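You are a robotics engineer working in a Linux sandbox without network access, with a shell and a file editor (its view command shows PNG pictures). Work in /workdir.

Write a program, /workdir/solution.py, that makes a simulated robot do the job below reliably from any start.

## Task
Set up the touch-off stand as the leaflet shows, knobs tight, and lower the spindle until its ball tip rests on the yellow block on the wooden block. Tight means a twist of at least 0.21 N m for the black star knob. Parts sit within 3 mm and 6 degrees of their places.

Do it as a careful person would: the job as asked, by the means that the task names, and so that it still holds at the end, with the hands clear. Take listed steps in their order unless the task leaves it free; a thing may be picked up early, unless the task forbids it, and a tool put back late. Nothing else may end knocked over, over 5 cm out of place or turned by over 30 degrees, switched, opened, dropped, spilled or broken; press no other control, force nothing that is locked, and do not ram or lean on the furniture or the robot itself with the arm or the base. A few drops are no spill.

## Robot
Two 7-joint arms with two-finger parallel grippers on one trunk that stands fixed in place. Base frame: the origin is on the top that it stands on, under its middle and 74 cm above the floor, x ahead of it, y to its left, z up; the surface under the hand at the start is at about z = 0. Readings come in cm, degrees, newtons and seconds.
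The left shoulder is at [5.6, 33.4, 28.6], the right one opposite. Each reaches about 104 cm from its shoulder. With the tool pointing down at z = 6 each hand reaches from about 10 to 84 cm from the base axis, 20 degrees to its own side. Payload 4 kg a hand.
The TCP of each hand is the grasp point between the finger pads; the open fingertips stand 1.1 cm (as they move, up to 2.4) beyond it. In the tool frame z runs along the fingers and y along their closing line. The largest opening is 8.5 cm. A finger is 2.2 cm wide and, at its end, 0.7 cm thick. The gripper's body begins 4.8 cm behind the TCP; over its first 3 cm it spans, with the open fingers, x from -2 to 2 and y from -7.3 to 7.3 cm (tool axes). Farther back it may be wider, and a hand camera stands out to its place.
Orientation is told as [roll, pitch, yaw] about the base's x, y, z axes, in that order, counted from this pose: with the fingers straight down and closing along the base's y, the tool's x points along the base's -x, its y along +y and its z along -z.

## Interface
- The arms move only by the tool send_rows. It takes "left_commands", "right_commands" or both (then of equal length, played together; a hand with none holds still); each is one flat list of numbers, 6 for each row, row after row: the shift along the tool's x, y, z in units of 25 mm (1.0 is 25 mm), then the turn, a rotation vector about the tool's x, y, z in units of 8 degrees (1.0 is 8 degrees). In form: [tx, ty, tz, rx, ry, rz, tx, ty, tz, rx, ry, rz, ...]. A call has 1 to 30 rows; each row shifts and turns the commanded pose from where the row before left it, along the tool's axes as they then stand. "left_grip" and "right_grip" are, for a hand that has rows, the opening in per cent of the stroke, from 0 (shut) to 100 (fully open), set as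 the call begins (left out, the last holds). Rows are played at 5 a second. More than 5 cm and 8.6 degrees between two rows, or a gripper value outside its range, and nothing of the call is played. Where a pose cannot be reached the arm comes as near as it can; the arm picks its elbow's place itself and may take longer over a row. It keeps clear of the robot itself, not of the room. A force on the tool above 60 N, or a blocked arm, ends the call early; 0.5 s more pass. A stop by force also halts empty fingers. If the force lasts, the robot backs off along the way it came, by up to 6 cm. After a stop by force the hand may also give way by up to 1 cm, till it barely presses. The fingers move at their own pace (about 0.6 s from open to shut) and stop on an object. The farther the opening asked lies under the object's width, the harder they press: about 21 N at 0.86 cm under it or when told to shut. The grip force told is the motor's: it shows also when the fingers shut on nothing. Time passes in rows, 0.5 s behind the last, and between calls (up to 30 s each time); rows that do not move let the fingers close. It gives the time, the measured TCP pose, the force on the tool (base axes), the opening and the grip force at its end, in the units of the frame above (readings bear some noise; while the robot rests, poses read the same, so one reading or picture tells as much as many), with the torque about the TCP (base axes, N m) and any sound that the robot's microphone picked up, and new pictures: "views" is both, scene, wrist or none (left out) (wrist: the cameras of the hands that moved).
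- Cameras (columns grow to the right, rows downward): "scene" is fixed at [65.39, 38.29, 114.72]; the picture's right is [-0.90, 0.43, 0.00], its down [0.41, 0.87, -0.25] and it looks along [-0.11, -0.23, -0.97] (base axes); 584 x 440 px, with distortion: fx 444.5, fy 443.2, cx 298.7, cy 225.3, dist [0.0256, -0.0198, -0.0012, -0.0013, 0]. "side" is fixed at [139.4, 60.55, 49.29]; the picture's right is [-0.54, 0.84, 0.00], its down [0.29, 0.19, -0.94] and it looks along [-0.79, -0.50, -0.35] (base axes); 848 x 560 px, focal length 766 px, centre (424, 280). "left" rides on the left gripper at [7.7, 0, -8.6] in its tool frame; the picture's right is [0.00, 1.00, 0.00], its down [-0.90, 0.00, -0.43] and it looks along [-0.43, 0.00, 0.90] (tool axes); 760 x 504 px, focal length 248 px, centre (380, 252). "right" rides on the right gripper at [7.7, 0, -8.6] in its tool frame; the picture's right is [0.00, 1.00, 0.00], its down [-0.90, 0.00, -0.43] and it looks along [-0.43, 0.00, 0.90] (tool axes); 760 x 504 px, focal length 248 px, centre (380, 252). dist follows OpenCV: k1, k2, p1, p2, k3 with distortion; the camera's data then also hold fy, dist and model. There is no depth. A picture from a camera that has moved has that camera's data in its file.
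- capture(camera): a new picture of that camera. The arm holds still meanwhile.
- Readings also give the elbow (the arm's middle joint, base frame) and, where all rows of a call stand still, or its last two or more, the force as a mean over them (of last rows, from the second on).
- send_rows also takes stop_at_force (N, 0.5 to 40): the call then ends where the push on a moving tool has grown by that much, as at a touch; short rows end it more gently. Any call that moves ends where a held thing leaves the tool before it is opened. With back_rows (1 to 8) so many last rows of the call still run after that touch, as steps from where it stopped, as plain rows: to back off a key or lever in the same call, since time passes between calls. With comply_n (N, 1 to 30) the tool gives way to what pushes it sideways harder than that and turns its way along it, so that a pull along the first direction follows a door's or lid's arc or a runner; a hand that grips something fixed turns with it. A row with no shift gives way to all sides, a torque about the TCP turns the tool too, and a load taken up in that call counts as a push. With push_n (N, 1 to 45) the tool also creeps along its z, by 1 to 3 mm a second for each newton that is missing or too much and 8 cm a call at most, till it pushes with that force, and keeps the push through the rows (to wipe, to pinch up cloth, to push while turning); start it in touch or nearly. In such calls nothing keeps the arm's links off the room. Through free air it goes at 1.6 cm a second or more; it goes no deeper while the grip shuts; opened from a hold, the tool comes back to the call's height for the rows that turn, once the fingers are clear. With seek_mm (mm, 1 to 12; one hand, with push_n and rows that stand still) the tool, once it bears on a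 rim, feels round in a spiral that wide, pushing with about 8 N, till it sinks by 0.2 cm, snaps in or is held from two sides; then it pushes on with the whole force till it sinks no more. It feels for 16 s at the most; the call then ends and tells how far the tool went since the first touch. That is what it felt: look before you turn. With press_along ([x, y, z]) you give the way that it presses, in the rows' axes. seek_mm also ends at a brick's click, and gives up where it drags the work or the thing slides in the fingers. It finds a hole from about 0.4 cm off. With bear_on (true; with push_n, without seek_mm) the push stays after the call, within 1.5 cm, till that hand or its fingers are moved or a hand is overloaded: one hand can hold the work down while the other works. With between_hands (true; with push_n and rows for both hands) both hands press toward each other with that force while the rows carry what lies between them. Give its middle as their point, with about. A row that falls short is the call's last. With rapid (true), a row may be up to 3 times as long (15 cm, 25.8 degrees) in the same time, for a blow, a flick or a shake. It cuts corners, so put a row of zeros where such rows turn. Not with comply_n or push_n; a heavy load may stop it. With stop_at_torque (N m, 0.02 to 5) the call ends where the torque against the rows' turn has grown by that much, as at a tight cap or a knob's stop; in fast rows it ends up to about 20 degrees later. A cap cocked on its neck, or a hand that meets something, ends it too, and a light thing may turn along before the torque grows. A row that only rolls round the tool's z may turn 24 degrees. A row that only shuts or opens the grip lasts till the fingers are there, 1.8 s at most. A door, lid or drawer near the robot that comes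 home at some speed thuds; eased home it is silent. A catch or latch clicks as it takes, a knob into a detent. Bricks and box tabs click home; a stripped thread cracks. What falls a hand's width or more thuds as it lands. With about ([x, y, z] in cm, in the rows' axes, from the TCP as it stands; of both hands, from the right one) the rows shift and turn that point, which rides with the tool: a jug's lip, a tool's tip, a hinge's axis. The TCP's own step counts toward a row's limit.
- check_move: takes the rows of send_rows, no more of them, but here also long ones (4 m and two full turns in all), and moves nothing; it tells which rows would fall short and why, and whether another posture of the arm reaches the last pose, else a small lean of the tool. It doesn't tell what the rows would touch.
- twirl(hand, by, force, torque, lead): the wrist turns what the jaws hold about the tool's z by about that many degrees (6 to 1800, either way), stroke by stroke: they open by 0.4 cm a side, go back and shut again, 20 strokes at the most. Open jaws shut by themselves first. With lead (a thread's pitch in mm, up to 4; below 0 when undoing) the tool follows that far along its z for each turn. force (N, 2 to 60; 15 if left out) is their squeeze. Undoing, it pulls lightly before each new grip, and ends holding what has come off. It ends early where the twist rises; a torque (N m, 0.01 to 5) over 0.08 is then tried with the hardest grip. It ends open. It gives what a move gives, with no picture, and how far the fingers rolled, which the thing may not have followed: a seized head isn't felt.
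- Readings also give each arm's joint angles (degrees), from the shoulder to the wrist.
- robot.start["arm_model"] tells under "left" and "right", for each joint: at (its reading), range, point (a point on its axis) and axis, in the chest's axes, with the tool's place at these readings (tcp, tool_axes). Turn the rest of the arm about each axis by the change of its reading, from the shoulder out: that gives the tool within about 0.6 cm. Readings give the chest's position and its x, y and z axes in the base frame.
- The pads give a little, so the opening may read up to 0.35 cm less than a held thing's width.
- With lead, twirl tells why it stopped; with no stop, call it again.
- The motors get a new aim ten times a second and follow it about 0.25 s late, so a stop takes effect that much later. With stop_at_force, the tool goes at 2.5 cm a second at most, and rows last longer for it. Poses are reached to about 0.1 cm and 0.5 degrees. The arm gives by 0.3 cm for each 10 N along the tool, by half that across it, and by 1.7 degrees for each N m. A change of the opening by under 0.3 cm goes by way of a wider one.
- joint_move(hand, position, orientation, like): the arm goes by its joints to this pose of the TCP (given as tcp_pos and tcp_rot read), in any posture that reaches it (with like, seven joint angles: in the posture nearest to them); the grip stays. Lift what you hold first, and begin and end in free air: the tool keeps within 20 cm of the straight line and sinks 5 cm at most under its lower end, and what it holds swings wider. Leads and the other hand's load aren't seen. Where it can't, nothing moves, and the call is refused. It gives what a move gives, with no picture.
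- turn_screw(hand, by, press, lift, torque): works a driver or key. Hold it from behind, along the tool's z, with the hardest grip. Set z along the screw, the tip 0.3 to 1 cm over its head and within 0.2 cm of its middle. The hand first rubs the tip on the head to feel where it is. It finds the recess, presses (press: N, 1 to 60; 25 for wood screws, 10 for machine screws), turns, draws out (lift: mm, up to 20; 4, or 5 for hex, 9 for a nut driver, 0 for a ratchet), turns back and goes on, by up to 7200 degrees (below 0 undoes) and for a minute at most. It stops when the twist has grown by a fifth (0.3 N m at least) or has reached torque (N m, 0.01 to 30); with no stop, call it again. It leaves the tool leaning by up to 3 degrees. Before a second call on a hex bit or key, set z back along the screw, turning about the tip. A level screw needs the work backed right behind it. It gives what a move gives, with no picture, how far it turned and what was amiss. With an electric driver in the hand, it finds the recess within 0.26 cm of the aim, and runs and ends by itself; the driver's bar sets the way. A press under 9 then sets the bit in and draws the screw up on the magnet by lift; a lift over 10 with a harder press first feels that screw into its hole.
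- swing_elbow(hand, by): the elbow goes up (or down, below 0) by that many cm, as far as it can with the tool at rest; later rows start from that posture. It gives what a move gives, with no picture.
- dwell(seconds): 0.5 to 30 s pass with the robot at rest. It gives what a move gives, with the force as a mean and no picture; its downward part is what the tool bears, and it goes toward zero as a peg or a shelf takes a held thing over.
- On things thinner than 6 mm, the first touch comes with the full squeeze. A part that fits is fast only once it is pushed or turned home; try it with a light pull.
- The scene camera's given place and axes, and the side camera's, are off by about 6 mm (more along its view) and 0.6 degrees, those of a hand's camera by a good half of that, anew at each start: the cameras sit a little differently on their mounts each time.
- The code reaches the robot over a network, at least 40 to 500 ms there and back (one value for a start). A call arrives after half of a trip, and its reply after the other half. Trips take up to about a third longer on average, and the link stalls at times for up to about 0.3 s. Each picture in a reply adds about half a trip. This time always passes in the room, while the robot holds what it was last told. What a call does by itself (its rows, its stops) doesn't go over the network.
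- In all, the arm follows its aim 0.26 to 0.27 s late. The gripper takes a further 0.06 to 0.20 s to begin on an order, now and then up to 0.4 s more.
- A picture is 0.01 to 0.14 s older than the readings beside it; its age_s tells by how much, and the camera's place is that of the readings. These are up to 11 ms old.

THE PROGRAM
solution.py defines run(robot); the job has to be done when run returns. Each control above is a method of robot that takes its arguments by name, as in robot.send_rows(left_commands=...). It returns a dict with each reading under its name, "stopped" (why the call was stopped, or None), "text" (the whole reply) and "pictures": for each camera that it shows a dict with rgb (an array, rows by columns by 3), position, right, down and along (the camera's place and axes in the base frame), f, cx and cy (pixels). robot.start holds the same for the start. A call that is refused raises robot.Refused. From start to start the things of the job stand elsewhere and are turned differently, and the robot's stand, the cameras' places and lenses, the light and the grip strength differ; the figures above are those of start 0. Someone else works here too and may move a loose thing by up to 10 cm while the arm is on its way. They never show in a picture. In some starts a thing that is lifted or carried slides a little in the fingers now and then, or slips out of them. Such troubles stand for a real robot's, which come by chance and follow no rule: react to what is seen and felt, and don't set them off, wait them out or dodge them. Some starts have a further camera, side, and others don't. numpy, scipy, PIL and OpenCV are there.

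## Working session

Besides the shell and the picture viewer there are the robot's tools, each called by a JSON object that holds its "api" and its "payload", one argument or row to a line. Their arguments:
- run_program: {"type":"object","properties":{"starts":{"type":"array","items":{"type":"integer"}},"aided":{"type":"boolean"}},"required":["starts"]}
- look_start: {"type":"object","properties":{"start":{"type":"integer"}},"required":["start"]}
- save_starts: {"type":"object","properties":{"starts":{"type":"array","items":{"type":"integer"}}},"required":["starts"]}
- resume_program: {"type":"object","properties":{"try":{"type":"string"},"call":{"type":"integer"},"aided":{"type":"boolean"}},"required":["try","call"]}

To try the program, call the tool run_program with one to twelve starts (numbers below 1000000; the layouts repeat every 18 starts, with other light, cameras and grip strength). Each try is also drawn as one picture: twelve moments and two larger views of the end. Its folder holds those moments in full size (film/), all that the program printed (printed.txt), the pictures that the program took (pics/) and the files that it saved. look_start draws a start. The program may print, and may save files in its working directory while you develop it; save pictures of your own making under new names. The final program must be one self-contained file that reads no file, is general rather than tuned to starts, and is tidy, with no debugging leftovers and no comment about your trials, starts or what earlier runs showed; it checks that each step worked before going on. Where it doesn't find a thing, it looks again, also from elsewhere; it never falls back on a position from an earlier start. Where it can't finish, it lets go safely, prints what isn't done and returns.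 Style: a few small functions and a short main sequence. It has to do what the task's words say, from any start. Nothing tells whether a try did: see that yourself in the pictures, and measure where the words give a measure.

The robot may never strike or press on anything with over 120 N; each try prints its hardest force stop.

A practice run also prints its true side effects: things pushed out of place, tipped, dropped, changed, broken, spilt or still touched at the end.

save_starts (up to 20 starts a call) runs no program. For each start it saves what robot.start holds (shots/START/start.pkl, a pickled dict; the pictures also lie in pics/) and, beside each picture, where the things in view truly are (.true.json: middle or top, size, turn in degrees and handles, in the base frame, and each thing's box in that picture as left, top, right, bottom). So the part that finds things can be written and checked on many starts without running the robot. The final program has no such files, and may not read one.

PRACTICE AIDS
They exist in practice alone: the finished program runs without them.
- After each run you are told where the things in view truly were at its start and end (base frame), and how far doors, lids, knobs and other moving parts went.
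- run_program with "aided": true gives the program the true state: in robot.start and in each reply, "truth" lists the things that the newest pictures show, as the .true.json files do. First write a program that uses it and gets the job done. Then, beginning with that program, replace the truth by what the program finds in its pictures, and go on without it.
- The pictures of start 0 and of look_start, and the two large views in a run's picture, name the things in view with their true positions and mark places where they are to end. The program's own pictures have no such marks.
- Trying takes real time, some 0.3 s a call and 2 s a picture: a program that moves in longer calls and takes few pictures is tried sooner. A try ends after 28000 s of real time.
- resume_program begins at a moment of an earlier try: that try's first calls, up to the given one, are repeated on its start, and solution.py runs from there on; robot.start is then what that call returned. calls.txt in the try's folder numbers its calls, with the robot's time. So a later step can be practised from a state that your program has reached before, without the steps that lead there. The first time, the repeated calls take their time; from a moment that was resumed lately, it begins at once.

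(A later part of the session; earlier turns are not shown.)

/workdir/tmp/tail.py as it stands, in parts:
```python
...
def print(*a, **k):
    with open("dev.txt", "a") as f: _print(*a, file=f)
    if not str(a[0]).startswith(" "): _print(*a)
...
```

View /workdir/runs/024_start190/film.png

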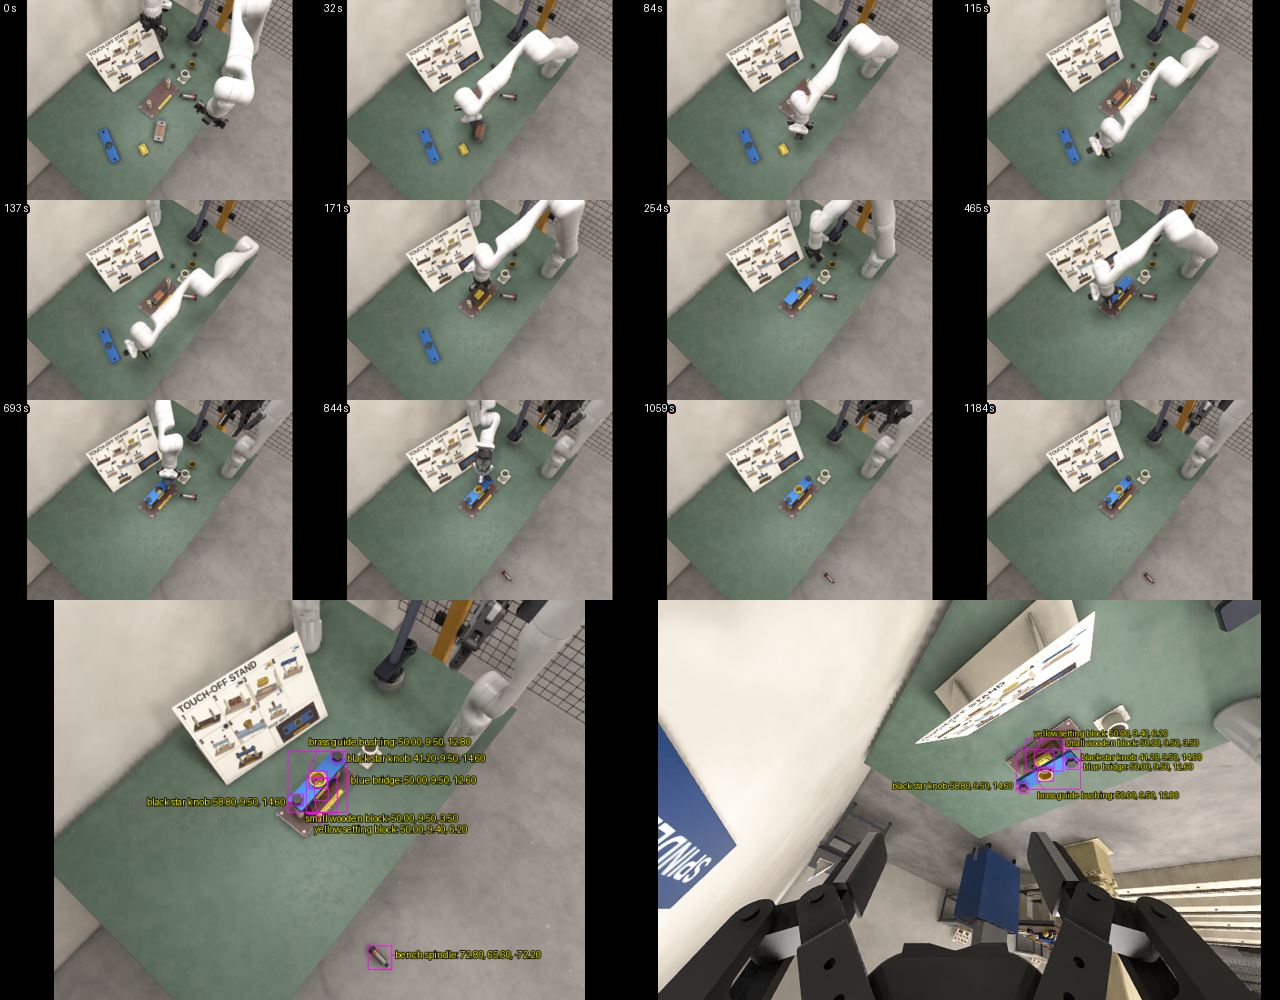

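```bash
cd /workdir && cut -c1-230 runs/024_start184/dev.txt | sed -n '/installed second knob/,$p' | head -60; echo ======; cut -c1-230 runs/024_start187/dev.txt | sed -n '/installed second knob/,/installed bushing/p'
```

```text
  [149 t684/786] == installed second knob True cpu 31
  [153 t694/795] recognise bushing merit 0.91 shown 1.00 moved [0.06 0.08 0.  ] tilt 0
  [153 t694/795] study bushing [93.84  4.67  1.55] 
the bushing needs another grip
  [156 t698/799] recognise bushing merit 0.91 shown 1.00 moved [-0.01  0.    0.  ] tilt 0
  [156 t698/799] study bushing [93.83  4.67  1.55] 
the left arm fell short
  [168 t715/820] found bushing [93.69  7.35  1.55] tilt 0 
  [171 t720/826] recognise bushing merit 0.89 shown 1.00 moved [ 0.01 -0.02  0.  ] tilt 0
  [171 t720/826] study bushing [93.7   7.34  1.55] 
  [178 t735/838] picked bushing left tilt 37 width 4.97 off [-0.12  0.    0.01  0.   -0.    0.  ]
  [181 t740/845] gauge 0.70 0.73 0.73 0.75 0.75 slid [-0.  0.  0.] ry -0.0 
      stop 185 send_rows stopped in row 8 (left hand): the force on the tool changed by as much [59.22, -9.32, 16.96] [-0.4, -0.3, -0.3] [0.05, -0.03, -0.01] []
  [185 t747/853] lowered True off [ 0.08  0.17  1.5   0.24 -0.2   0.14] tool tilt 38
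  [186 t747/855] gauge 0.63 0.65 0.59 0.67 0.50 slid [-0.  0. -0.] ry 0.0 
the bushing did not come home
  [189 t752/862] gauge 0.70 0.74 0.74 0.76 0.76 slid [-0. -0.  0.] ry 0.0 
      stop 193 send_rows stopped in row 8 (left hand): the force on the tool changed by as much [59.02, -9.47, 16.79] [0.7, 0.6, -0.6] [-0.02, -0.04, -0.02] []
  [193 t760/871] lowered True off [ 0.02 -0.01  1.33 -0.16 -0.3  -0.06] tool tilt 38
  [194 t760/873] gauge 0.57 0.67 0.59 0.67 0.66 slid [-0.01 -0.    0.01] ry -2.1 
the bushing did not come home
  [197 t764/881] gauge 0.67 0.66 0.66 0.76 0.76 slid [-0. -0. -0.] ry -0.0 
      stop 201 send_rows stopped in row 13 (left hand): the force on the tool changed by as muc [59.31, -9.55, 15.72] [0.4, -0.1, 0.3] [0.01, -0.08, 0.03] []
  [201 t773/892] lowered True off [ 0.09 -0.08  0.29 -0.08 -0.1  -0.  ] tool tilt 40
  [204 t778/897] seated? bushing True 0.55 [ 0.03 -0.03 -0.01  0.73  2.29  0.32] 
  [204 t778/897] == installed bushing True cpu 38
  [209 t790/908] recognise spindle merit 0.74 shown 1.00 moved [-0.06 -0.07  0.  ] tilt 90
  [209 t790/908] study spindle [ 73.33 -31.62   1.82] 
  [216 t806/927] picked spindle right tilt 21 width 3.61 off [ 0.03  0.    0.    0.   -0.19 -0.  ]
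  [219 t815/941] gauge 0.31 0.27 0.27 0.19 0.24 slid [-0.06  0.    0.02] ry 0.7 
      stop 223 send_rows stopped in row 21 (right hand): the force on the tool changed by as mu [58.86, -10.66, 19.49] [-0.4, 0.4, -4.2] [-0.09, 0.08, -0.03] []
  [223 t826/950] lowered True off [ 0.03 -0.03  2.31  0.03  0.1  -0.14] tool tilt 74
  [224 t826/953] gauge 0.23 0.18 0.21 0.18 0.24 slid [0. 0. 0.] ry -0.0 
  [228 t854/987] seated? spindle True 0.41 [-0.11  0.02  0.02 -0.07  0.47  0.  ] 
  [228 t854/987] == installed spindle True cpu 45
The stand is set up and the spindle rests on the block.
  [230 t864/992] end 19:02:31
======
  [161 t705/849] == installed second knob True cpu 35
  [164 t712/858] recognise bushing merit 0.86 shown 1.00 moved [-0.01  0.01 -0.  ] tilt 0
  [164 t712/858] study bushing [19.22 -0.88  1.55] 
  [171 t727/870] picked bushing right tilt 7 width 5.09 off [ 0.14 -0.   -0.09  0.    0.1  -0.  ]
  [174 t732/878] gauge 0.73 0.86 0.86 0.86 0.84 slid [-0. -0. -0.] ry 0.5 
      stop 178 send_rows stopped in row 8 (right hand): the force on the tool changed by as muc [50.32, 9.55, 16.81] [-0.3, -1.6, -1.1] [0.03, 0.01, 0.02] []
  [178 t740/886] lowered True off [ 0.05  0.09  1.3   0.3   0.05 -0.33] tool tilt 8
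  [179 t740/888] gauge 0.71 0.84 0.84 0.85 0.84 slid [ 0. -0.  0.] ry -0.7 
the bushing did not come home
  [182 t745/895] gauge 0.73 0.84 0.85 0.84 0.84 slid [ 0. -0.  0.] ry 0.7 
      stop 186 send_rows stopped in row 9 (right hand): the force on the tool changed by as muc [50.31, 9.53, 16.77] [2.3, 1.4, -1.3] [0.03, -0.06, 0.01] []
  [186 t753/902] lowered True off [ 0.18  0.05  1.26  0.1  -0.04  0.1 ] tool tilt 8
  [187 t753/904] gauge 0.55 0.68 0.80 0.69 0.84 slid [-0. -0. -0.] ry -7.5 
the bushing did not come home
  [190 t758/912] gauge 0.56 0.74 0.67 0.81 0.81 slid [ 0. -0.  0.] ry 1.1 
      stop 194 send_rows stopped in row 13 (right hand): the force on the tool changed by as mu [50.16, 9.45, 15.52] [-0.5, -0.5, 0.8] [0.01, 0.0, 0.0] []
  [194 t767/922] lowered True off [-0.03 -0.04 -0.01 -0.    0.15  0.01] tool tilt 2
  [197 t772/928] seated? bushing True 0.74 [-0.02  0.05  0.09  0.27 -0.35  0.  ] 
  [197 t772/928] == installed bushing True cpu 40
```

```bash
cd /workdir && cut -c1-230 runs/024_start188/dev.txt | sed -n '1,/installed first knob/p' | grep -v "^  \[.*\]     " | head -120; echo =====;  cut -c1-230 runs/024_start189/dev.txt | sed -n '/installed wooden/,/installed yellow/p'
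```

```text
  [0 t0/0] begin 18:45:59 ['scene', 'right', 'left', 'side']
  [0 t0/15] leaflet [64.05 18.39 13.47] -9.2 []
  [10 t26/46] calibrated left [60.01, -9.489, 0.0, 0.0, 0.0, -0.474] [  7.59   0.07  -8.56 -19.75 -19.86  88.74]
  [20 t48/69] calibrated right [60.01, -9.501, 0.0, 0.0, 0.0, -0.355] [  7.87  -0.08  -8.84 -19.51 -19.76  88.51]
  [20 t48/77] leaflet [64.32 18.98 13.47] -9.5 []
  [20 t48/118] stock [[-10.0, -42.0, 0.0], [124.0, 43.0, 0.0]] [('wood', [68.0, -22.9, 2.0]), ('yell', [22.1, -18.3, 1.2]), ('brid', [37.6, -15.1, 0.8]), ('firs', [84.0, -4.4, 1.1]), ('seco', [67.2, 7.1, 1.4]), ('bush', [92.7, -6.
  [23 t80/150] recognise wooden block merit 0.81 shown 1.00 moved [0.06 0.16 0.  ] tilt 0
  [23 t80/150] study wooden block [ 68.1  -22.79   2.05] 
the fingers missed the wooden block
  [35 t97/182] found wooden block [ 69.63 -32.17   2.05] tilt 0 
  [38 t105/191] recognise wooden block merit 0.81 shown 1.00 moved [ 0.03 -0.02  0.  ] tilt 0
  [38 t105/191] study wooden block [ 69.66 -32.19   2.05] 
  [45 t120/214] picked wooden block right tilt 8 width 5.4 off [ 0.06  0.   -0.07 -0.    0.    0.  ]
  [47 t123/221] gauge 0.73 0.74 0.73 0.74 0.73 slid [ 0. -0.  0.] ry -0.0 
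      stop 51 send_rows stopped in row 10 (right hand): the force on the tool changed by as mu [59.95, -9.53, 5.57] [-0.2, 0.6, 0.7] [-0.05, -0.02, -0.01] []
  [51 t135/236] lowered True off [ 0.04 -0.04  0.02 -0.1  -0.    0.04] tool tilt 8
  [54 t144/244] seated? wooden block True 0.73 [-0.06 -0.06 -0.08 -0.67  1.33 -0.14] 
  [54 t144/244] == installed wooden block True cpu 36
  [59 t154/255] recognise yellow block merit 0.90 shown 1.00 moved [ 0.05 -0.43 -0.  ] tilt 0
  [59 t154/255] study yellow block [ 22.14 -18.69   1.2 ] 
  [66 t170/266] picked yellow block left tilt 0 width 3.94 off [ 0.15  0.   -0.13  0.   -0.2   0.  ]
  [68 t174/273] gauge 0.70 0.81 0.83 0.81 0.82 slid [-0.  0.  0.] ry -0.4 
      stop 72 send_rows stopped in row 6 (left hand): the force on the tool changed by as much [60.11, -9.57, 8.37] [0.2, -0.1, 0.6] [0.0, 0.04, -0.01] []
  [72 t185/283] lowered True off [-0.05 -0.07  0.03  0.    0.18 -0.05] tool tilt 0
  [75 t192/291] seated? yellow block True 0.79 [ 0.02 -0.08  0.1   0.07  1.05  0.09] 
  [75 t192/291] == installed yellow block True cpu 38
  [78 t198/297] recognise bridge merit 0.91 shown 1.00 moved [-0.05  0.13  0.  ] tilt 0
  [78 t198/297] study bridge [ 37.78 -15.25   0.8 ] 
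  [85 t214/311] picked bridge left tilt 7 width 5.38 off [ 0.04  0.   -0.01  0.    0.    0.  ]
  [88 t218/319] gauge 0.77 0.83 0.83 0.81 0.81 slid [0. 0. 0.] ry -0.0 
      stop 92 send_rows stopped in row 11 (left hand): the force on the tool changed by as muc [59.85, -9.53, 15.53] [-1.0, 0.8, -4.8] [-0.04, -0.06, 0.02] []
  [92 t226/327] lowered True off [ 0.    0.03  1.24  0.1  -0.1   0.04] tool tilt 7
  [93 t226/329] gauge 0.77 0.82 0.82 0.82 0.84 slid [ 0.  0. -0.] ry -0.0 
  [97 t251/361] seated? bridge True 0.86 [-0.08 -0.03  0.05  0.01  0.02  0.24] 
  [97 t251/361] == installed bridge True cpu 40
  [101 t261/374] recognise first knob merit 0.79 shown 1.00 moved [-0.39  0.12  0.  ] tilt 0
  [101 t261/374] study first knob [83.56 -4.29  1.15] 
  [108 t277/393] picked first knob left tilt 30 width 2.95 off [ 0.01  0.   -0.04  0.   -0.2  -0.  ]
  [111 t286/404] gauge 0.40 0.55 0.60 0.54 0.59 slid [-0.  0.  0.] ry -0.0 
      stop 114 send_rows stopped in row 4 (left hand): the force on the tool changed by as much [26.56, -14.89, 4.28] [0.2, 0.5, -0.3] [0.03, 0.0, 0.01] []
  [114 t292/411] lowered True off [ 0.02  0.03  1.38 -0.09  0.1  -0.05] tool tilt 30
something lies under the first knob
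  [117 t297/417] gauge 0.52 0.54 0.62 0.55 0.65 slid [0. 0. 0.] ry -0.0 
      stop 120 send_rows stopped in row 4 (left hand): the force on the tool changed by as much [29.62, -8.81, 4.28] [0.7, 0.4, 1.2] [-0.03, -0.01, 0.0] []
  [120 t304/422] lowered True off [-0.04 -0.02  1.38  0.09 -0.3  -0.05] tool tilt 30
something lies under the first knob
  [123 t309/429] gauge 0.38 0.52 0.62 0.53 0.65 slid [-0.76  0.    1.33] ry 12.6 
      stop 127 send_rows stopped in row 8 (left hand): the force on the tool changed by as much [28.94, -21.1, 4.29] [-0.6, -0.1, 0.1] [0.0, 0.0, 0.0] []
  [127 t318/437] lowered True off [-0.01  0.08 -0.19  0.29 -0.34  0.09] tool tilt 18
  [129 t323/440] laid down
  [132 t327/446] recognise first knob merit 0.73 shown 1.00 moved [-0.05  0.15 -0.  ] tilt 0
  [132 t327/446] study first knob [ 29.   -20.91   0.96] 
  [139 t343/455] picked first knob left tilt 1 width 2.92 off [0.07 0.   0.05 0.   0.16 0.  ]
  [141 t345/459] gauge 0.42 0.62 0.63 0.62 0.52 slid [ 0.  0. -0.] ry -1.1 
      stop 145 send_rows stopped in row 9 (left hand): the force on the tool changed by as much [51.19, -9.47, 16.89] [0.7, -0.1, 0.3] [0.0, 0.05, 0.01] []
  [145 t354/467] lowered True off [-0.02 -0.02 -0.22 -0.2  -0.3   0.2 ] tool tilt 0
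      twirl 147 830.0 6 None [51.21, -9.51, 16.63] [28.1, 54.6, -39.1, 55.3, 31.2, 79.1, 155.5] []
      twirl 148 910.0 6 None [51.19, -9.51, 16.35] [27.1, 55.5, -42.0, 55.5, 33.9, 79.6, 163.7] []
      twirl 149 398.0 5 the twist at the wrist rose to the torque asked for [51.19, -9.51, 16.28] [41.9, 49.7, -2.6, 56.1, 1.7, 74.6, -7.1] []
  [151 t549/664] == installed first knob True cpu 48
=====
  [40 t105/198] == installed wooden block True cpu 22
  [45 t116/217] recognise yellow block merit 0.89 shown 1.00 moved [ 0.01  0.   -0.  ] tilt 0
  [45 t116/217] study yellow block [16.22 43.12  1.2 ] 
the fingers missed the yellow block
  [57 t133/239] found yellow block [19.43 36.85  1.2 ] tilt 0 
  [61 t139/246] recognise yellow block merit 0.87 shown 1.00 moved [-0.01  0.04  0.  ] tilt 0
  [61 t139/246] study yellow block [19.41 36.89  1.2 ] 
  [68 t155/259] picked yellow block right tilt 8 width 6.01 off [ 0.    0.    0.02 -0.   -0.   -0.  ]
  [70 t158/265] gauge 0.71 0.79 0.82 0.79 0.81 slid [0. 0. 0.] ry -1.2 
      stop 74 send_rows stopped in row 7 (right hand): the force on the tool changed by as muc [25.65, 4.92, 7.84] [1.0, 0.5, 0.0] [0.03, -0.01, 0.02] []
  [74 t169/275] lowered True off [ 0.07  0.    0.02  0.11  0.1  -0.05] tool tilt 6
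  [77 t176/282] seated? yellow block True 0.71 [ 0.06 -0.01  0.08 -1.17 -0.02 -0.02] 
  [77 t176/282] == installed yellow block True cpu 27
```

```bash
cd /workdir && python3 - <<'P'
import pickle,numpy as np
L=pickle.load(open('runs/024_start184/log.pkl','rb'))
for i in range(150,172):
    n,k,r=L[i]
    if isinstance(r,str): print(i,n,r); continue
    rows=np.reshape(k.get('left_commands',[]),(-1,6))
    print(i,n,len(rows),k.get('left_grip'),r.get('left_tcp_pos'),r.get('left_tcp_rot'),r.get('left_joint angles'),r.get('left_contact_force'),r.get('stopped'))
    if 'short' in r.get('text',''): print('   ',[l for l in r['text'].split('\n') if 'short' in l])
P
cat src/d_arm.py
```

```text
150 joint_move 0 None [34.35, 26.94, 64.63] [27.0, -1.8, -98.4] [12.1, -10.1, 0.3, 55.2, -0.1, 107.8, -93.8] [0.4, -0.1, 0.2] None
151 joint_move 0 None [92.88, 4.8, 11.94] [0.1, 37.4, 165.7] [18.5, 78.0, -3.1, 13.6, 6.7, 51.2, -6.2] [0.2, 0.7, 0.1] None
152 send_rows 1 100.0 [92.88, 4.83, 11.94] [0.2, 37.4, 165.8] [18.5, 78.0, -3.1, 13.7, 6.7, 51.1, -6.2] [-0.4, 0.2, -0.5] None
153 capture 0 None None None None None None
154 joint_move 0 None [92.41, 4.9, 11.6] [0.3, 37.4, 170.1] [19.8, 76.5, -0.5, 17.5, 8.1, 49.3, -13.0] [-0.4, -0.3, 0.4] None
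155 send_rows 1 100.0 [92.42, 4.93, 11.55] [0.3, 37.3, 170.1] [19.8, 76.6, -0.5, 17.4, 8.1, 49.3, -12.9] [-0.9, 1.3, -0.2] None
156 capture 0 None None None None None None
157 send_rows 1 80.58823529411764 [92.42, 4.94, 11.56] [0.3, 37.3, 170.1] [19.8, 76.6, -0.5, 17.4, 8.1, 49.3, -12.9] [-0.6, -0.9, 0.8] None
158 send_rows 2 None [92.46, 5.15, 11.57] [-0.5, 37.6, 162.8] [17.4, 75.3, -4.5, 20.6, 6.6, 46.5, -2.9] [-0.1, -0.2, -0.4] None
159 send_rows 14 None [92.42, 4.99, 5.06] [0.0, 37.6, 163.4] [17.5, 79.3, -4.0, 23.4, 6.5, 39.9, -3.9] [0.6, 1.0, 0.8] None
160 send_rows 4 None [92.68, 5.0, 4.99] [-0.5, 38.1, 163.1] [17.6, 79.5, -3.7, 23.3, 6.7, 39.2, -4.0] [0.1, 0.3, 7.9] None
161 send_rows 10 None [92.38, 5.18, 3.6] [-0.3, 37.4, 162.8] [17.3, 80.2, -4.1, 23.9, 6.5, 38.5, -3.3] [-0.6, 0.5, 7.8] None
162 send_rows 1 0.0 [92.53, 4.96, 4.48] [0.3, 38.2, 163.2] [17.2, 79.5, -4.4, 24.6, 6.4, 37.8, -3.3] [-4.2, 0.1, 13.2] None
163 send_rows 1 80.58823529411764 [92.46, 4.88, 4.55] [0.3, 38.3, 163.2] [17.3, 79.1, -4.3, 25.2, 6.4, 37.5, -3.4] [0.5, -0.6, -0.2] None
164 send_rows 4 None [92.43, 5.21, 9.65] [0.8, 37.0, 163.5] [17.0, 76.8, -5.0, 20.4, 5.7, 45.8, -2.3] [0.1, 0.8, -0.6] None
165 capture 0 None None None None None None
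166 capture 0 None None None None None None
167 capture 0 None None None None None None
168 capture 0 None None None None None None
169 joint_move 0 None [92.97, 7.52, 11.7] [0.2, 37.5, 165.9] [16.8, 74.6, 0.0, 21.8, 2.0, 46.2, -3.5] [0.9, 0.0, 0.2] None
170 send_rows 1 100.0 [92.99, 7.56, 11.59] [0.1, 37.4, 166.0] [16.8, 74.7, 0.1, 21.8, 2.1, 46.1, -3.7] [0.2, 1.0, -0.3] None
171 capture 0 None None None None None None
# ---------------------------------------------------------------- the arms

UPPER_ARM, FOREARM, HAND = 42.08, 31.44, 30.95
LIMITS = np.array([168, 120, 168, 142, 168, 113, 168])
SWIVELS = np.array([0, -20, 20, -45, 45])
DOWN = turn("y", 180)  # the tool with its fingers straight down
STROKE = 8.5
LINK_BALLS = np.array([(0, 0, -back, 6, 1.5) for back in np.linspace(0, 28, 5)])
COLUMN = Shape(slab("any", -28.6, 0, 4.7))  # an arm's base; the robot keeps its hands farther off than that
ARM_SHAPES = [Shape(slab("any", -28.6, 0, 6.2)), Shape(slab("any", -UPPER_ARM - 6, 6, 7)),
              Shape(slab("any", -FOREARM, 6, 7)), Shape(slab("any", -HAND, -16, 6.5), slab("any", -16, 2.5, 9))]


def fingertip(width):
    """How far the fingertips stand beyond the TCP at this opening."""
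    return np.sqrt(5.75 ** 2 - (3.7 - (STROKE - width) / 2) ** 2) - 3.3


def hand_balls(width, opening):
    """Balls (x, y, z, radius, margin) that fill the hand, with its fingers anywhere from the opening to the width."""
    y, z = opening / 2, fingertip(width)
    half = [(x, y + 0.35, z - back, 0.35, 0.1) for x in (-0.8, 0, 0.8) for back in (0.3, 1.1)]
    half += [(x, y + 0.65, z - back, 0.65, 0.1) for x in (-0.5, 0.5) for back in (2, 3.1)]
    half += [(x, *at, 1.2, 0.3) for x in (-0.7, 0.7) for at in np.linspace((y + 1.7, z - 4.9), (5.5, -9.2), 4)]
    half += [(x, *at, 0.55, 0.05) for x in (-1.3, 0, 1.3)
             for at in np.linspace((width / 2 + 0.77, z - 4.45), (1.32, -7.75), 7)[:4]]
    half += [(0, 2, -6.8, 2, 0.3), (0, 2, -9, 2.1, 0.3), (5.5, 2.3, -14.5, 2.4, 0.6)]
    middle = [(0, 0, -6.8, 2, 0.3), (-3.7, 0, -9, 1.9, 0.4), (-3.7, 0, -11, 1.9, 0.4), (8.2, 0, -9.6, 1.8, 0.5),
              (5.5, 0, -11.5, 1.6, 0.5), (0, 0, -12.5, 4.1, 0.5), (0, 0, -16, 4.1, 0.5), (0, 0, -20, 4.8, 1),
              (0, 0, -25, 5.5, 1), (0, 0, -HAND, 6, 1)]
    return np.vstack([half, np.multiply(half, [1, -1, 1, 1, 1]), middle])


def carried(poses, balls):
    """The balls as they lie at each of the poses."""
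    centres = apply(poses, balls[:, :3])
    return np.concatenate([centres, np.broadcast_to(balls[:, 3:], centres.shape[:-1] + (2,))], -1)


def swing(pose):
    """The angles about z, y and z of a rotation; of the two answers, both, the second with a negative middle angle."""
    sign = np.reshape(BOTH[::-1], (2,) + (1,) * (pose.ndim - 2))
    return np.degrees(np.stack([np.arctan2(sign * pose[..., 1, 2], sign * pose[..., 0, 2]),
                                sign * np.arccos(np.clip(pose[..., 2, 2], -1, 1)),
                                np.arctan2(sign * pose[..., 2, 1], -sign * pose[..., 2, 0])], -1))


@dataclass
class Grip:
    pose: np.ndarray  # of the tool, in the part's frame
    width: float
    opening: float  # of the fingers as they come and go

    def balls(self, ease=0.0, part=None):
        """The hand's balls, their margins eased by so much. With a part that it lowers all the way, its shut tips too."""
        balls, shut = hand_balls(self.width, self.opening), hand_balls(self.width, self.width)
        if part and not part.fall:
            balls = np.vstack([balls, shut[shut[:, 2] > fingertip(self.width) - 0.5]])
        return balls - [0, 0, 0, 0, ease]


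class Arm:
    """One arm: its model, its latest readings and the calls that move it."""

    def __init__(self, robot, side):
        self.robot, self.side, self.reply = robot, side, robot.start
        self.shoulder = np.array([6, 33 if side == "left" else -33, 28.57])
        self.signs = np.array([-1, 1, 1, 1, 1, 1, 1] if side == "left" else [1, 1, -1, 1, -1, 1, -1])
        self.mount = inv(self.pose) @ camera_pose(robot.start["pictures"][side])  # how the hand's camera sits
        self.calibrated = False
        self.shunned = []  # postures that it found no safe way to
        self.part = self.grip = None  # what it holds, and how

    def read(self, name):
        return np.array(self.reply[f"{self.side}_{name}"], float)

    @property
    def pose(self):
        roll, pitch, yaw = self.read("tcp_rot")
        return shift(*self.read("tcp_pos")) @ turn("z", yaw) @ turn("y", pitch) @ turn("x", roll) @ DOWN

    @property
    def joints(self):
        return self.read("joint angles") * self.signs

    @property
    def opening(self):
        return float(np.clip(self.read("grip_width"), 0, STROKE))

    def chain(self, joints):
        """The poses of elbow, wrist and tool for postures."""
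        a, b, c, d, e, f, g = np.moveaxis(joints, -1, 0)
        elbow = shift(*self.shoulder) @ turn("z", a) @ turn("y", b) @ turn("z", c) @ shift(z=UPPER_ARM)
        wrist = elbow @ turn("y", d) @ shift(z=FOREARM)
        return elbow, wrist, wrist @ turn("z", e) @ turn("y", f) @ turn("z", g + 180) @ shift(z=HAND)

    def links(self, joints):
        """The balls of upper arm and forearm for postures."""
        return np.concatenate([carried(end, LINK_BALLS) for end in self.chain(joints)[:2]], -2)

    def solids(self, joints):
        return list(zip(ARM_SHAPES, (shift(*self.shoulder), *self.chain(joints))))

    def parked(self):
        """A posture high up and close to the arm's base."""
        return np.array([-12 * np.sign(self.shoulder[1]), -10, 0, 55, 0, 108, np.clip(self.joints[6], -150, 150)])

    def postures(self, poses):
        """For each tool pose and each swivel of the elbow the joint angles, or NaN where out of reach."""
        wrist = (poses[..., :3, 3] - HAND * poses[..., :3, 2] - self.shoulder)[..., None, :]
        span = norm(wrist, axis=-1)
        bend = tilt((span ** 2 - UPPER_ARM ** 2 - FOREARM ** 2) / (2 * UPPER_ARM * FOREARM))
        lift = tilt((span ** 2 + UPPER_ARM ** 2 - FOREARM ** 2) / (2 * UPPER_ARM * span))
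        upper = (turn("z", np.degrees(np.arctan2(wrist[..., 1], wrist[..., 0]))) @ turn("y", tilt(wrist[..., 2] / span))
                 @ turn("z", SWIVELS) @ turn("y", -lift))
        first = swing(upper)
        last = swing(np.swapaxes(upper @ turn("y", bend), -1, -2) @ (poses @ turn("z", 180))[..., None, :, :])
        first, last = np.where(abs(first[0, ..., 2:]) < 90, *first), np.where(abs(last[0, ..., :1]) < 90, *last)
        joints = np.concatenate([first, np.broadcast_to(bend[..., None], first.shape[:-1] + (1,)), last], -1)
        return np.where((abs(joints) < LIMITS).all(-1, keepdims=True) & (bend[..., None] > 14), joints, np.nan)

    def balls(self):
        """The balls of the whole arm as it stands."""
        column = [(*self.shoulder[:2], z, 6, 0) for z in np.arange(3, 42, 5)]
        hand = carried(self.pose, hand_balls(self.opening, self.opening))
        return np.vstack([column, self.links(self.joints), hand])

    def hold(self, part, grip, pose):
        """Note that a part is held, at this pose as far as the pads leave it free to lie so."""
        slide = step_of(inv(pose @ grip.pose) @ self.pose) * [1, 0, 1, 0, 1, 0]
        self.part, self.grip = part, replace(grip, pose=grip.pose @ motion(slide))
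        part.pose = self.pose @ inv(self.grip.pose)

    def call(self, control, **arguments):
        """Use a control. Returns whether it was stopped."""
        try:
            self.reply = getattr(self.robot, control)(**arguments)
        except self.robot.Refused as refusal:
            raise Refusal(f"the {self.side} arm could not move: {refusal}") from refusal
        if self.part and ("left the tool" in (self.reply["stopped"] or "") or self.opening < 1):
            part, self.part = self.part, None
            part.lose()
            raise Trouble(f"the {part.name} left the fingers")
        if self.part:
            self.part.pose = self.pose @ inv(self.grip.pose)
        return bool(self.reply["stopped"])

    def rows(self, rows, **options):
        flat = np.ravel(np.divide(rows, [2.5, 2.5, 2.5, 8, 8, 8])).tolist()
        return self.call("send_rows", **{f"{self.side}_commands": flat}, **options)

    def fingers(self, opening):
        self.rows(np.zeros((1, 6)), **{f"{self.side}_grip": min(100.0, float(opening) / STROKE * 100)})

    def slide(self, goal, pace=2.0, **options):
        """Go straight to a pose, by so many cm a row. Returns whether the hand was stopped on its way."""
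        step = step_of(inv(self.pose) @ goal)
        count = int(np.clip(max(norm(step[:3]) / pace, norm(step[3:]) / 4) + 1, 2, 30))
        poses = motion(np.linspace(0, 1, count + 1)[:, None] * step)
        if self.rows(step_of(inv(poses[:-1]) @ poses[1:]), **options):
            return True
        if norm(self.pose[:3, 3] - goal[:3, 3]) > 1:
            raise Trouble(f"the {self.side} arm fell short")
        return False

    def swing_to(self, joints):
        """Go to a posture by the joints. Returns whether the arm was stopped on its way."""
        tool = self.chain(joints)[2]
        with warnings.catch_warnings(action="ignore"):
            angles = Rotation.from_matrix((tool @ DOWN)[:3, :3]).as_euler("xyz", degrees=True)
        return self.call("joint_move", hand=self.side, position=tool[:3, 3].tolist(), orientation=angles.tolist(),
                         like=(joints * self.signs).tolist())
```

```bash
cd /workdir && cat src/a_geom.py src/b_models.py
```

```text
"""Set up the touch-off stand as its leaflet shows.

Every thing has a model that is matched to the pictures by colour and then by its edges. Grips and arm postures are
chosen against these models. Lengths are in cm and angles in degrees; a pose is a 4 x 4 matrix in the base frame.
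"""
import itertools
import warnings
from contextlib import contextmanager, suppress
from dataclasses import dataclass, field, replace
from operator import itemgetter

import cv2
import numpy as np
from numpy.linalg import inv, norm
from scipy.sparse.csgraph import dijkstra
from scipy.spatial.transform import Rotation

BOTH = (-1, 1)
RANDOM = np.random.default_rng(0)


class Trouble(Exception):
    """A step did not go as planned."""


class Refusal(Trouble):
    """The robot would not make a move."""


# ---------------------------------------------------------------- poses and shapes


def shift(x=0.0, y=0.0, z=0.0):
    """Translations; the arguments may be arrays."""
    offset = np.stack(np.broadcast_arrays(x, y, z), -1)
    pose = np.tile(np.eye(4), offset.shape[:-1] + (1, 1))
    pose[..., :3, 3] = offset
    return pose


def turn(axis, angle):
    """Rotations about 'x', 'y' or 'z'; the angle may be an array."""
    angle = np.radians(angle)
    i, j = {"x": (1, 2), "y": (2, 0), "z": (0, 1)}[axis]
    pose = np.tile(np.eye(4), np.shape(angle) + (1, 1))
    pose[..., i, i] = pose[..., j, j] = np.cos(angle)
    pose[..., j, i], pose[..., i, j] = np.sin(angle), -np.sin(angle)
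    return pose


def motion(step):
    """The poses of steps, each a shift and a rotation vector."""
    pose = shift(*step[..., :3].T)
    pose[..., :3, :3] = Rotation.from_rotvec(step[..., 3:], degrees=True).as_matrix()
    return pose


def step_of(pose):
    return np.concatenate([pose[..., :3, 3], Rotation.from_matrix(pose[..., :3, :3]).as_rotvec(degrees=True)], -1)


def halfway(first, second):
    return first @ motion(step_of(inv(first) @ second) / 2)


def apply(pose, points):
    return points @ np.swapaxes(pose[..., :3, :3], -1, -2) + pose[..., None, :3, 3]


def unit(v):
    return v / np.maximum(norm(v, axis=-1, keepdims=True), 1e-9)


def tilt(z):
    """How far a unit vector with this upward part leans from straight up."""
    return np.degrees(np.arccos(np.clip(z, -1, 1)))


def grid(*ranges):
    return np.stack(np.meshgrid(*ranges, indexing="ij"), -1).reshape(-1, len(ranges)).astype(float)


def slab(colour, z0, z1, a, b=None, r=None, x=0.0, y=0.0):
    """An upright prism with half sizes a, b and corner radius r; with a alone, a cylinder."""
    return colour, (x, y, z0, z1, a, a if b is None else b, a if r is None else r)


def outline(a, b, r, spacing):
    """Evenly spaced points and outward normals round a rounded rectangle."""
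    angle = np.radians(np.r_[np.arange(0.01, 360, 4.999), 360.01])
    normal = np.c_[np.cos(angle), np.sin(angle)]
    point = np.sign(normal) * [a - r, b - r] + r * normal
    run = np.r_[0, np.cumsum(norm(np.diff(point, axis=0), axis=1))]
    at = np.linspace(0, run[-1], max(8, int(run[-1] / spacing)), endpoint=False)
    point = np.c_[np.interp(at, run, point[:, 0]), np.interp(at, run, point[:, 1])]
    return point, unit(point - np.clip(point, [r - a, r - b], [a - r, b - r]))


class Shape:
    """A solid made of prisms, painted in their order. A 'hole' is cut out; an 'any' prism has no set colour or edges."""

    def __init__(self, *slabs):
        self.colours = np.array([colour for colour, _ in slabs])
        self.prisms = np.array([sizes for _, sizes in slabs], np.float32)
        self.hollow, self.painted = self.colours == "hole", ~np.isin(self.colours, ("hole", "any"))
        x, y, z0, z1, a, b, _ = self.prisms[~self.hollow].T
        self.low, self.high = np.min([x - a, y - b, z0], 1), np.max([x + a, y + b, z1], 1)
        self.middle, self.radius = (self.low + self.high) / 2, norm(self.high - self.low) / 2
        self.spacing = 0.1 + self.radius / 60
        ends = [np.vstack([self.rim(prism, z) for z in prism[2:4]]) for prism in self.prisms]
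        self.hulls = [rims[:, :3] for rims, hollow in zip(ends, self.hollow) if not hollow]
        self.points = np.vstack(self.hulls)
        self.rims = np.vstack([rims[self.visible(rims, colour)] for rims, colour in zip(ends, self.colours)])

    def visible(self, rims, colour):
        """Which rim points make an edge: those on the surface that have no prism of their colour beside them."""
        beside = self.distances(rims[:, :3] + 0.03 * np.cross(rims[:, 3:], [0, 0, 1]))[:, self.colours == colour]
        return (abs(self.distance(rims[:, :3])) < 0.006) & (beside.min(1) > 0.002) & (colour != "any")

    def distances(self, points):
        """Signed distance of points from each prism."""
        x, y, z0, z1, a, b, r = self.prisms.T
        px, py, pz = np.moveaxis(points.astype(np.float32), -1, 0)[..., None]
        dx, dy, dz = abs(px - x) - (a - r), abs(py - y) - (b - r), np.maximum(z0 - pz, pz - z1)
        side = np.sqrt(np.maximum(dx, 0) ** 2 + np.maximum(dy, 0) ** 2) + np.minimum(np.maximum(dx, dy), 0) - r
        return np.sqrt(np.maximum(side, 0) ** 2 + np.maximum(dz, 0) ** 2) + np.minimum(np.maximum(side, dz), 0)

    def distance(self, points):
        each = self.distances(points)
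        return np.maximum(each[..., ~self.hollow].min(-1), -each[..., self.hollow].min(-1, initial=1e3))

    def boxes(self, points, margin):
        """Whether points lie within a margin of the shape's box."""
        return (abs(points - self.middle) < self.high - self.middle + margin).all(-1)

    def rim(self, prism, z):
        """Points and tangents round a prism's end, or round a hole's mouth."""
        x, y, _, _, a, b, r = prism
        z = np.clip(z, self.low[2], self.high[2])
        point, normal = outline(a, b, r, self.spacing)
        return np.c_[point + [x, y], np.full(len(point), z), -normal[:, 1], normal[:, 0], np.zeros(len(point))]

    def edges(self, eye):
        """Points and tangents of the rims and side contours that can be seen from the eye."""
        rows = [self.rims]
        for (x, y, z0, z1, a, b, r), side in itertools.product(self.prisms[self.painted], BOTH):
            corner = np.zeros(2)
            for _ in range(2):
                ray = eye[:2] - [x, y] - corner
                angle = np.arctan2(ray[1], ray[0]) + side * np.arccos(min(1, r / norm(ray)))
                normal = np.array([np.cos(angle), np.sin(angle)])
                corner = np.sign(normal) * [a - r, b - r]
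            heights = np.arange(z0 + self.spacing / 2, z1, self.spacing)
            rows.append(np.reshape([(*(corner + r * normal + [x, y]), z, 0, 0, 1) for z in heights], (-1, 6)))
        rows = np.vstack(rows)
        sight = rows[:, None, :3] + unit(eye - rows[:, None, :3]) * np.geomspace(0.1, self.radius, 16)[:, None]
        return rows[self.distance(sight).min(1) > -0.012]

    def cast(self, eyes, count):
        """Rays from each eye at and around the shape: a point on each, and its colour ('around' for a near miss)."""
        pad = 0.5 + self.radius / 12
        spread = np.arange(count)[:, None] * [0.8192, 0.6710, 0.5497] % 1
        aims = self.low - pad + spread * (self.high - self.low + 2 * pad)
        rays = unit(aims - eyes[:, None])
        points = aims - rays * (((aims - self.middle) * rays).sum(-1, keepdims=True) + self.radius)
        nearest = np.inf
        for _ in range(20):
            gap = np.clip(self.distance(points), 0, self.radius)
            points, nearest = points + rays * gap[..., None], np.minimum(nearest, gap)
        touched = (self.distances(points) < 0.06) & ~self.hollow
        colours = self.colours[len(self.colours) - 1 - touched[..., ::-1].argmax(-1)]
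        hit = nearest < 0.05
        return np.where(hit[..., None], points, aims), np.where(hit, colours, np.where(nearest > 0.07, "around", "any"))

    def balls(self):
        """Balls (x, y, z, radius, margin) that fill the shape's box."""
        cells = np.ceil((self.high - self.low) / 1.8)
        size = (self.high - self.low) / cells
        centres = self.low + size * (grid(*map(np.arange, cells)) + 0.5)
        return np.c_[centres, np.tile([norm(size) / 2.5, 0], (len(centres), 1))]

    def moved(self, pose, axes, steps):
        """The pose after steps along and about the axes of another pose, laid through the shape's middle."""
        pivot = axes.copy()
        pivot[:3, 3] = apply(pose, self.middle[None])[0]
        return pivot @ motion(steps) @ inv(pivot) @ pose


# ---------------------------------------------------------------- the things of the job

PLATE_TOP, PIN_X, POST_X, POST_TOP = 1.4, 4.7, 8.8, 11.75
STAND = Shape(
    slab("plate", 0, PLATE_TOP, 13.5, 6, 0.2),
    slab("yellow", PLATE_TOP - 0.02, PLATE_TOP + 0.003, 6.05, 0.7, 0.02, y=-4.95),
    *[slab("white", PLATE_TOP - 0.02, PLATE_TOP, 0.43, x=12.3 * i, y=4.8 * j) for i in BOTH for j in BOTH],
    *[slab("any", PLATE_TOP, PLATE_TOP + 1.3, 0.42, x=PIN_X * i) for i in BOTH],
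    *[slab("cream", PLATE_TOP, POST_TOP, 1.2, x=POST_X * i) for i in BOTH],
    *[slab("steel", POST_TOP, POST_TOP + 1.2, 0.59, x=POST_X * i) for i in BOTH],
    *[slab("steel", POST_TOP, POST_TOP + 2.55, 0.35, x=POST_X * i) for i in BOTH])
HOLDER = Shape(slab("white", 0, 0.6, 4.15, 3, 0.3), slab("white", 0.6, 8, 2.65), slab("hole", 1, 10, 1.95))
LEAFLET = Shape(slab("any", -7, -0.1, 21, 14.85, 0.02), slab("white", -0.1, 0, 21, 14.85, 0.02))
WOOD = Shape(slab("wood", 0, 3.6, 6, 2.7, 0.2), slab("steel", 3.6, 4.1, 5.98, 2.68, 0.2),
             slab("wood", 3.5, 3.6, 3.08, 2.08, 0.05), slab("hole", 3.6, 6, 3.08, 2.08, 0.05),
             *[slab("hole", -2, 6, 0.48, x=PIN_X * i) for i in BOTH])
YELLOW = Shape(slab("yellow", 0, 1.73, 3, 2, 0.6), slab("any", 1.7, 2.39, 2.6, 1.6, 0.45),
               slab("yellow", 2.38, 2.39, 2.6, 1.6, 0.45), slab("yellow", 2.39, 2.394, 2.15, 1.2, 0.5),
               slab("yellow", 2.394, 2.398, 1.92, 0.97, 0.3))
BRIDGE = Shape(slab("blue", 0, 1.6, 10.28, 2.68, 0.2), slab("hole", -2, 4, 2.2),
               *[slab("hole", -2, 4, 0.66, x=POST_X * i) for i in BOTH])
BUSHING = Shape(slab("yellow", 0, 2.2, 2.13), slab("yellow", 2.2, 3.1, 2.52), slab("hole", -2, 5, 1.88),
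                slab("hole", 2.95, 5, 2.04))
KNOB = Shape(slab("brass", 0, 1.3, 0.9), slab("black", 1.3, 2.3, 1.36), slab("hole", -1, 0.4, 0.42),
             *[slab("black", 1.3, 2.3, 0.44, x=x, y=y) for x, y in 1.16 * turn("z", range(0, 360, 60))[:, :2, 0]])
SPINDLE = Shape(slab("red", 0.05, 0.58, 0.3), slab("any", 0.5, 2.2, 0.1), slab("black", 2.2, 3.25, 0.81),
                slab("any", 3.25, 4.2, 1.25), slab("steel", 4.2, 11.17, 1.8), slab("red", 9.8, 10.58, 1.82),
                slab("black", 11.17, 12.72, 1.81))


POLE = [(Shape(slab("any", 0, 5, 5.6), slab("any", 5, 12, 4), slab("any", 7.3, 10.2, 8.7, 2.7, 1, x=-1.5)), shift()),
        (Shape(slab("any", 0, 80, 2.6)), shift(z=10) @ turn("y", -10.5))]
UPRIGHT, ON_END, ON_SIDE, INVERTED = turn("y", 0), turn("y", 90), turn("x", 90), turn("y", 180)


def resting(shape, *turns):
    """Poses of the shape, turned in these ways, that lie on the plane z = 0 with its middle over the origin."""
    return np.array([shift(*-apply(way, shape.middle[None])[0, :2], -apply(way, shape.points)[:, 2].min()) @ way
                     for way in turns])


@dataclass(eq=False)
class Thing:
    name: str
    shape: Shape
    colours: str  # the colours to look for
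    rests: np.ndarray  # the ways it can lie; each needs no fewer turnings than the one before
    holds: list = ()  # where to grip it: a frame with y along the closing line, the width there, and a cost
    symmetry: int = 2  # so many turns about its z look alike
    seat: np.ndarray = None  # its place on the stand
    entry: float = 0  # how far over its seat it may first touch
    fall: float = 0  # how far over its seat it is let go
    play: float = 0.45  # and by how much more it may be
    lean: float = 40  # how far from straight down the hand may lean there
    pose: np.ndarray = None  # None while it is not known where it is
    seated: bool = False
    fumbles: int = 0  # how often in a row a hand has gone for it without getting hold of it
    jams: int = 0  # how often it has not come home in the present grip
    searches: int = 0  # how often the whole table was searched for it in vain
    last: np.ndarray = None  # where it was when it was lost
    missed: list = field(default_factory=list)  # places where it seemed to be and was not

    def middle(self, pose=None):
        return apply(self.pose if pose is None else pose, self.shape.middle[None])[..., 0, :]

    def covers(self, point):
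        """Whether a point lies in the thing or hard by it."""
        return self.pose is not None and self.shape.boxes(apply(inv(self.pose), point[None]), 1.1)[0]

    def lose(self):
        self.last, self.pose = self.middle(), None

    def dismiss(self):
        """Lose the thing, and be wary of seeing it at this place again."""
        self.missed.append(self.middle())
        self.lose()

    def doubt(self, pose):
        """How much less a sighting counts if it is an unusual one, or one that has misled before."""
        at, tumbled = self.middle(pose), pose[2, :3] @ self.rests[0, 2, :3] < 0.7
        misled = 0.15 * sum(norm(at - spot) < 3 for spot in self.missed)
        if self.last is None:
            return misled + 0.1 * tumbled
        return misled + 0.03 * tumbled + 0.07 * (at[2] > POST_TOP) + np.clip(norm((at - self.last)[:2]) / 300 - 0.06, 0, 0.12)

    def alike(self):
        return turn("z", np.arange(self.symmetry) * 360 / self.symmetry)

    def nearest(self, pose, wanted):
        """Of the poses that look like this one, the nearest to the wanted one."""
        return min(pose @ self.alike(), key=lambda each: norm((each - wanted)[:3, :3]))


def parts_in_order():
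    """The loose parts in the leaflet's order."""
    def knob(name, x):
        return Thing(name, KNOB, "black brass", resting(KNOB, UPRIGHT, *turn("y", [65, 90]) @ turn("z", 30), INVERTED),
                     [(shift(z=1.85), 3.1, 0), (shift(z=0.4), 1.8, 4), (shift(z=1.8) @ turn("x", 35), 3.3, 20)], 24,
                     shift(x, 0, 13.4), entry=1, fall=0.75, play=0.5, lean=1)

    return [
        Thing("wooden block", WOOD, "wood", resting(WOOD, UPRIGHT, ON_END, ON_SIDE, INVERTED),
              [(shift(z=2.9), 5.4, 0), (shift(1.8, 0, 2.9), 5.4, 0.3), (shift(z=2.05) @ ON_SIDE, 4.1, 4)], 2,
              shift(z=PLATE_TOP), entry=1.3),
        Thing("yellow block", YELLOW, "yellow", resting(YELLOW, UPRIGHT, ON_SIDE, ON_END, INVERTED),
              [(shift(z=1.45), 4, 0), (shift(z=1.45) @ turn("z", 90), 6, 0)], 2, shift(z=5), entry=0.5, play=0.18),
        Thing("bridge", BRIDGE, "blue", resting(BRIDGE, UPRIGHT),
              [(shift(z=0.95), 5.36, 0), (shift(2, 0, 0.95), 5.36, 0.6)], 2, shift(z=11.8), entry=2.6),
        knob("first knob", -POST_X), knob("second knob", POST_X),
        Thing("bushing", BUSHING, "yellow", resting(BUSHING, UPRIGHT, turn("y", 80), INVERTED),
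              [(shift(z=2.65), 5.05, 0), (shift(z=0.8), 4.26, 4)], 24, shift(z=11.2), entry=2.2, fall=0.7, play=0.7),
        Thing("spindle", SPINDLE, "red", resting(SPINDLE, ON_END, INVERTED),
              [(shift(z=9.2), 3.6, 0), (shift(z=10.6), 3.6, 1), (shift(z=6.4), 3.6, 4)], 24,
              shift(z=7.4), entry=7, play=0.8, lean=100)]
```

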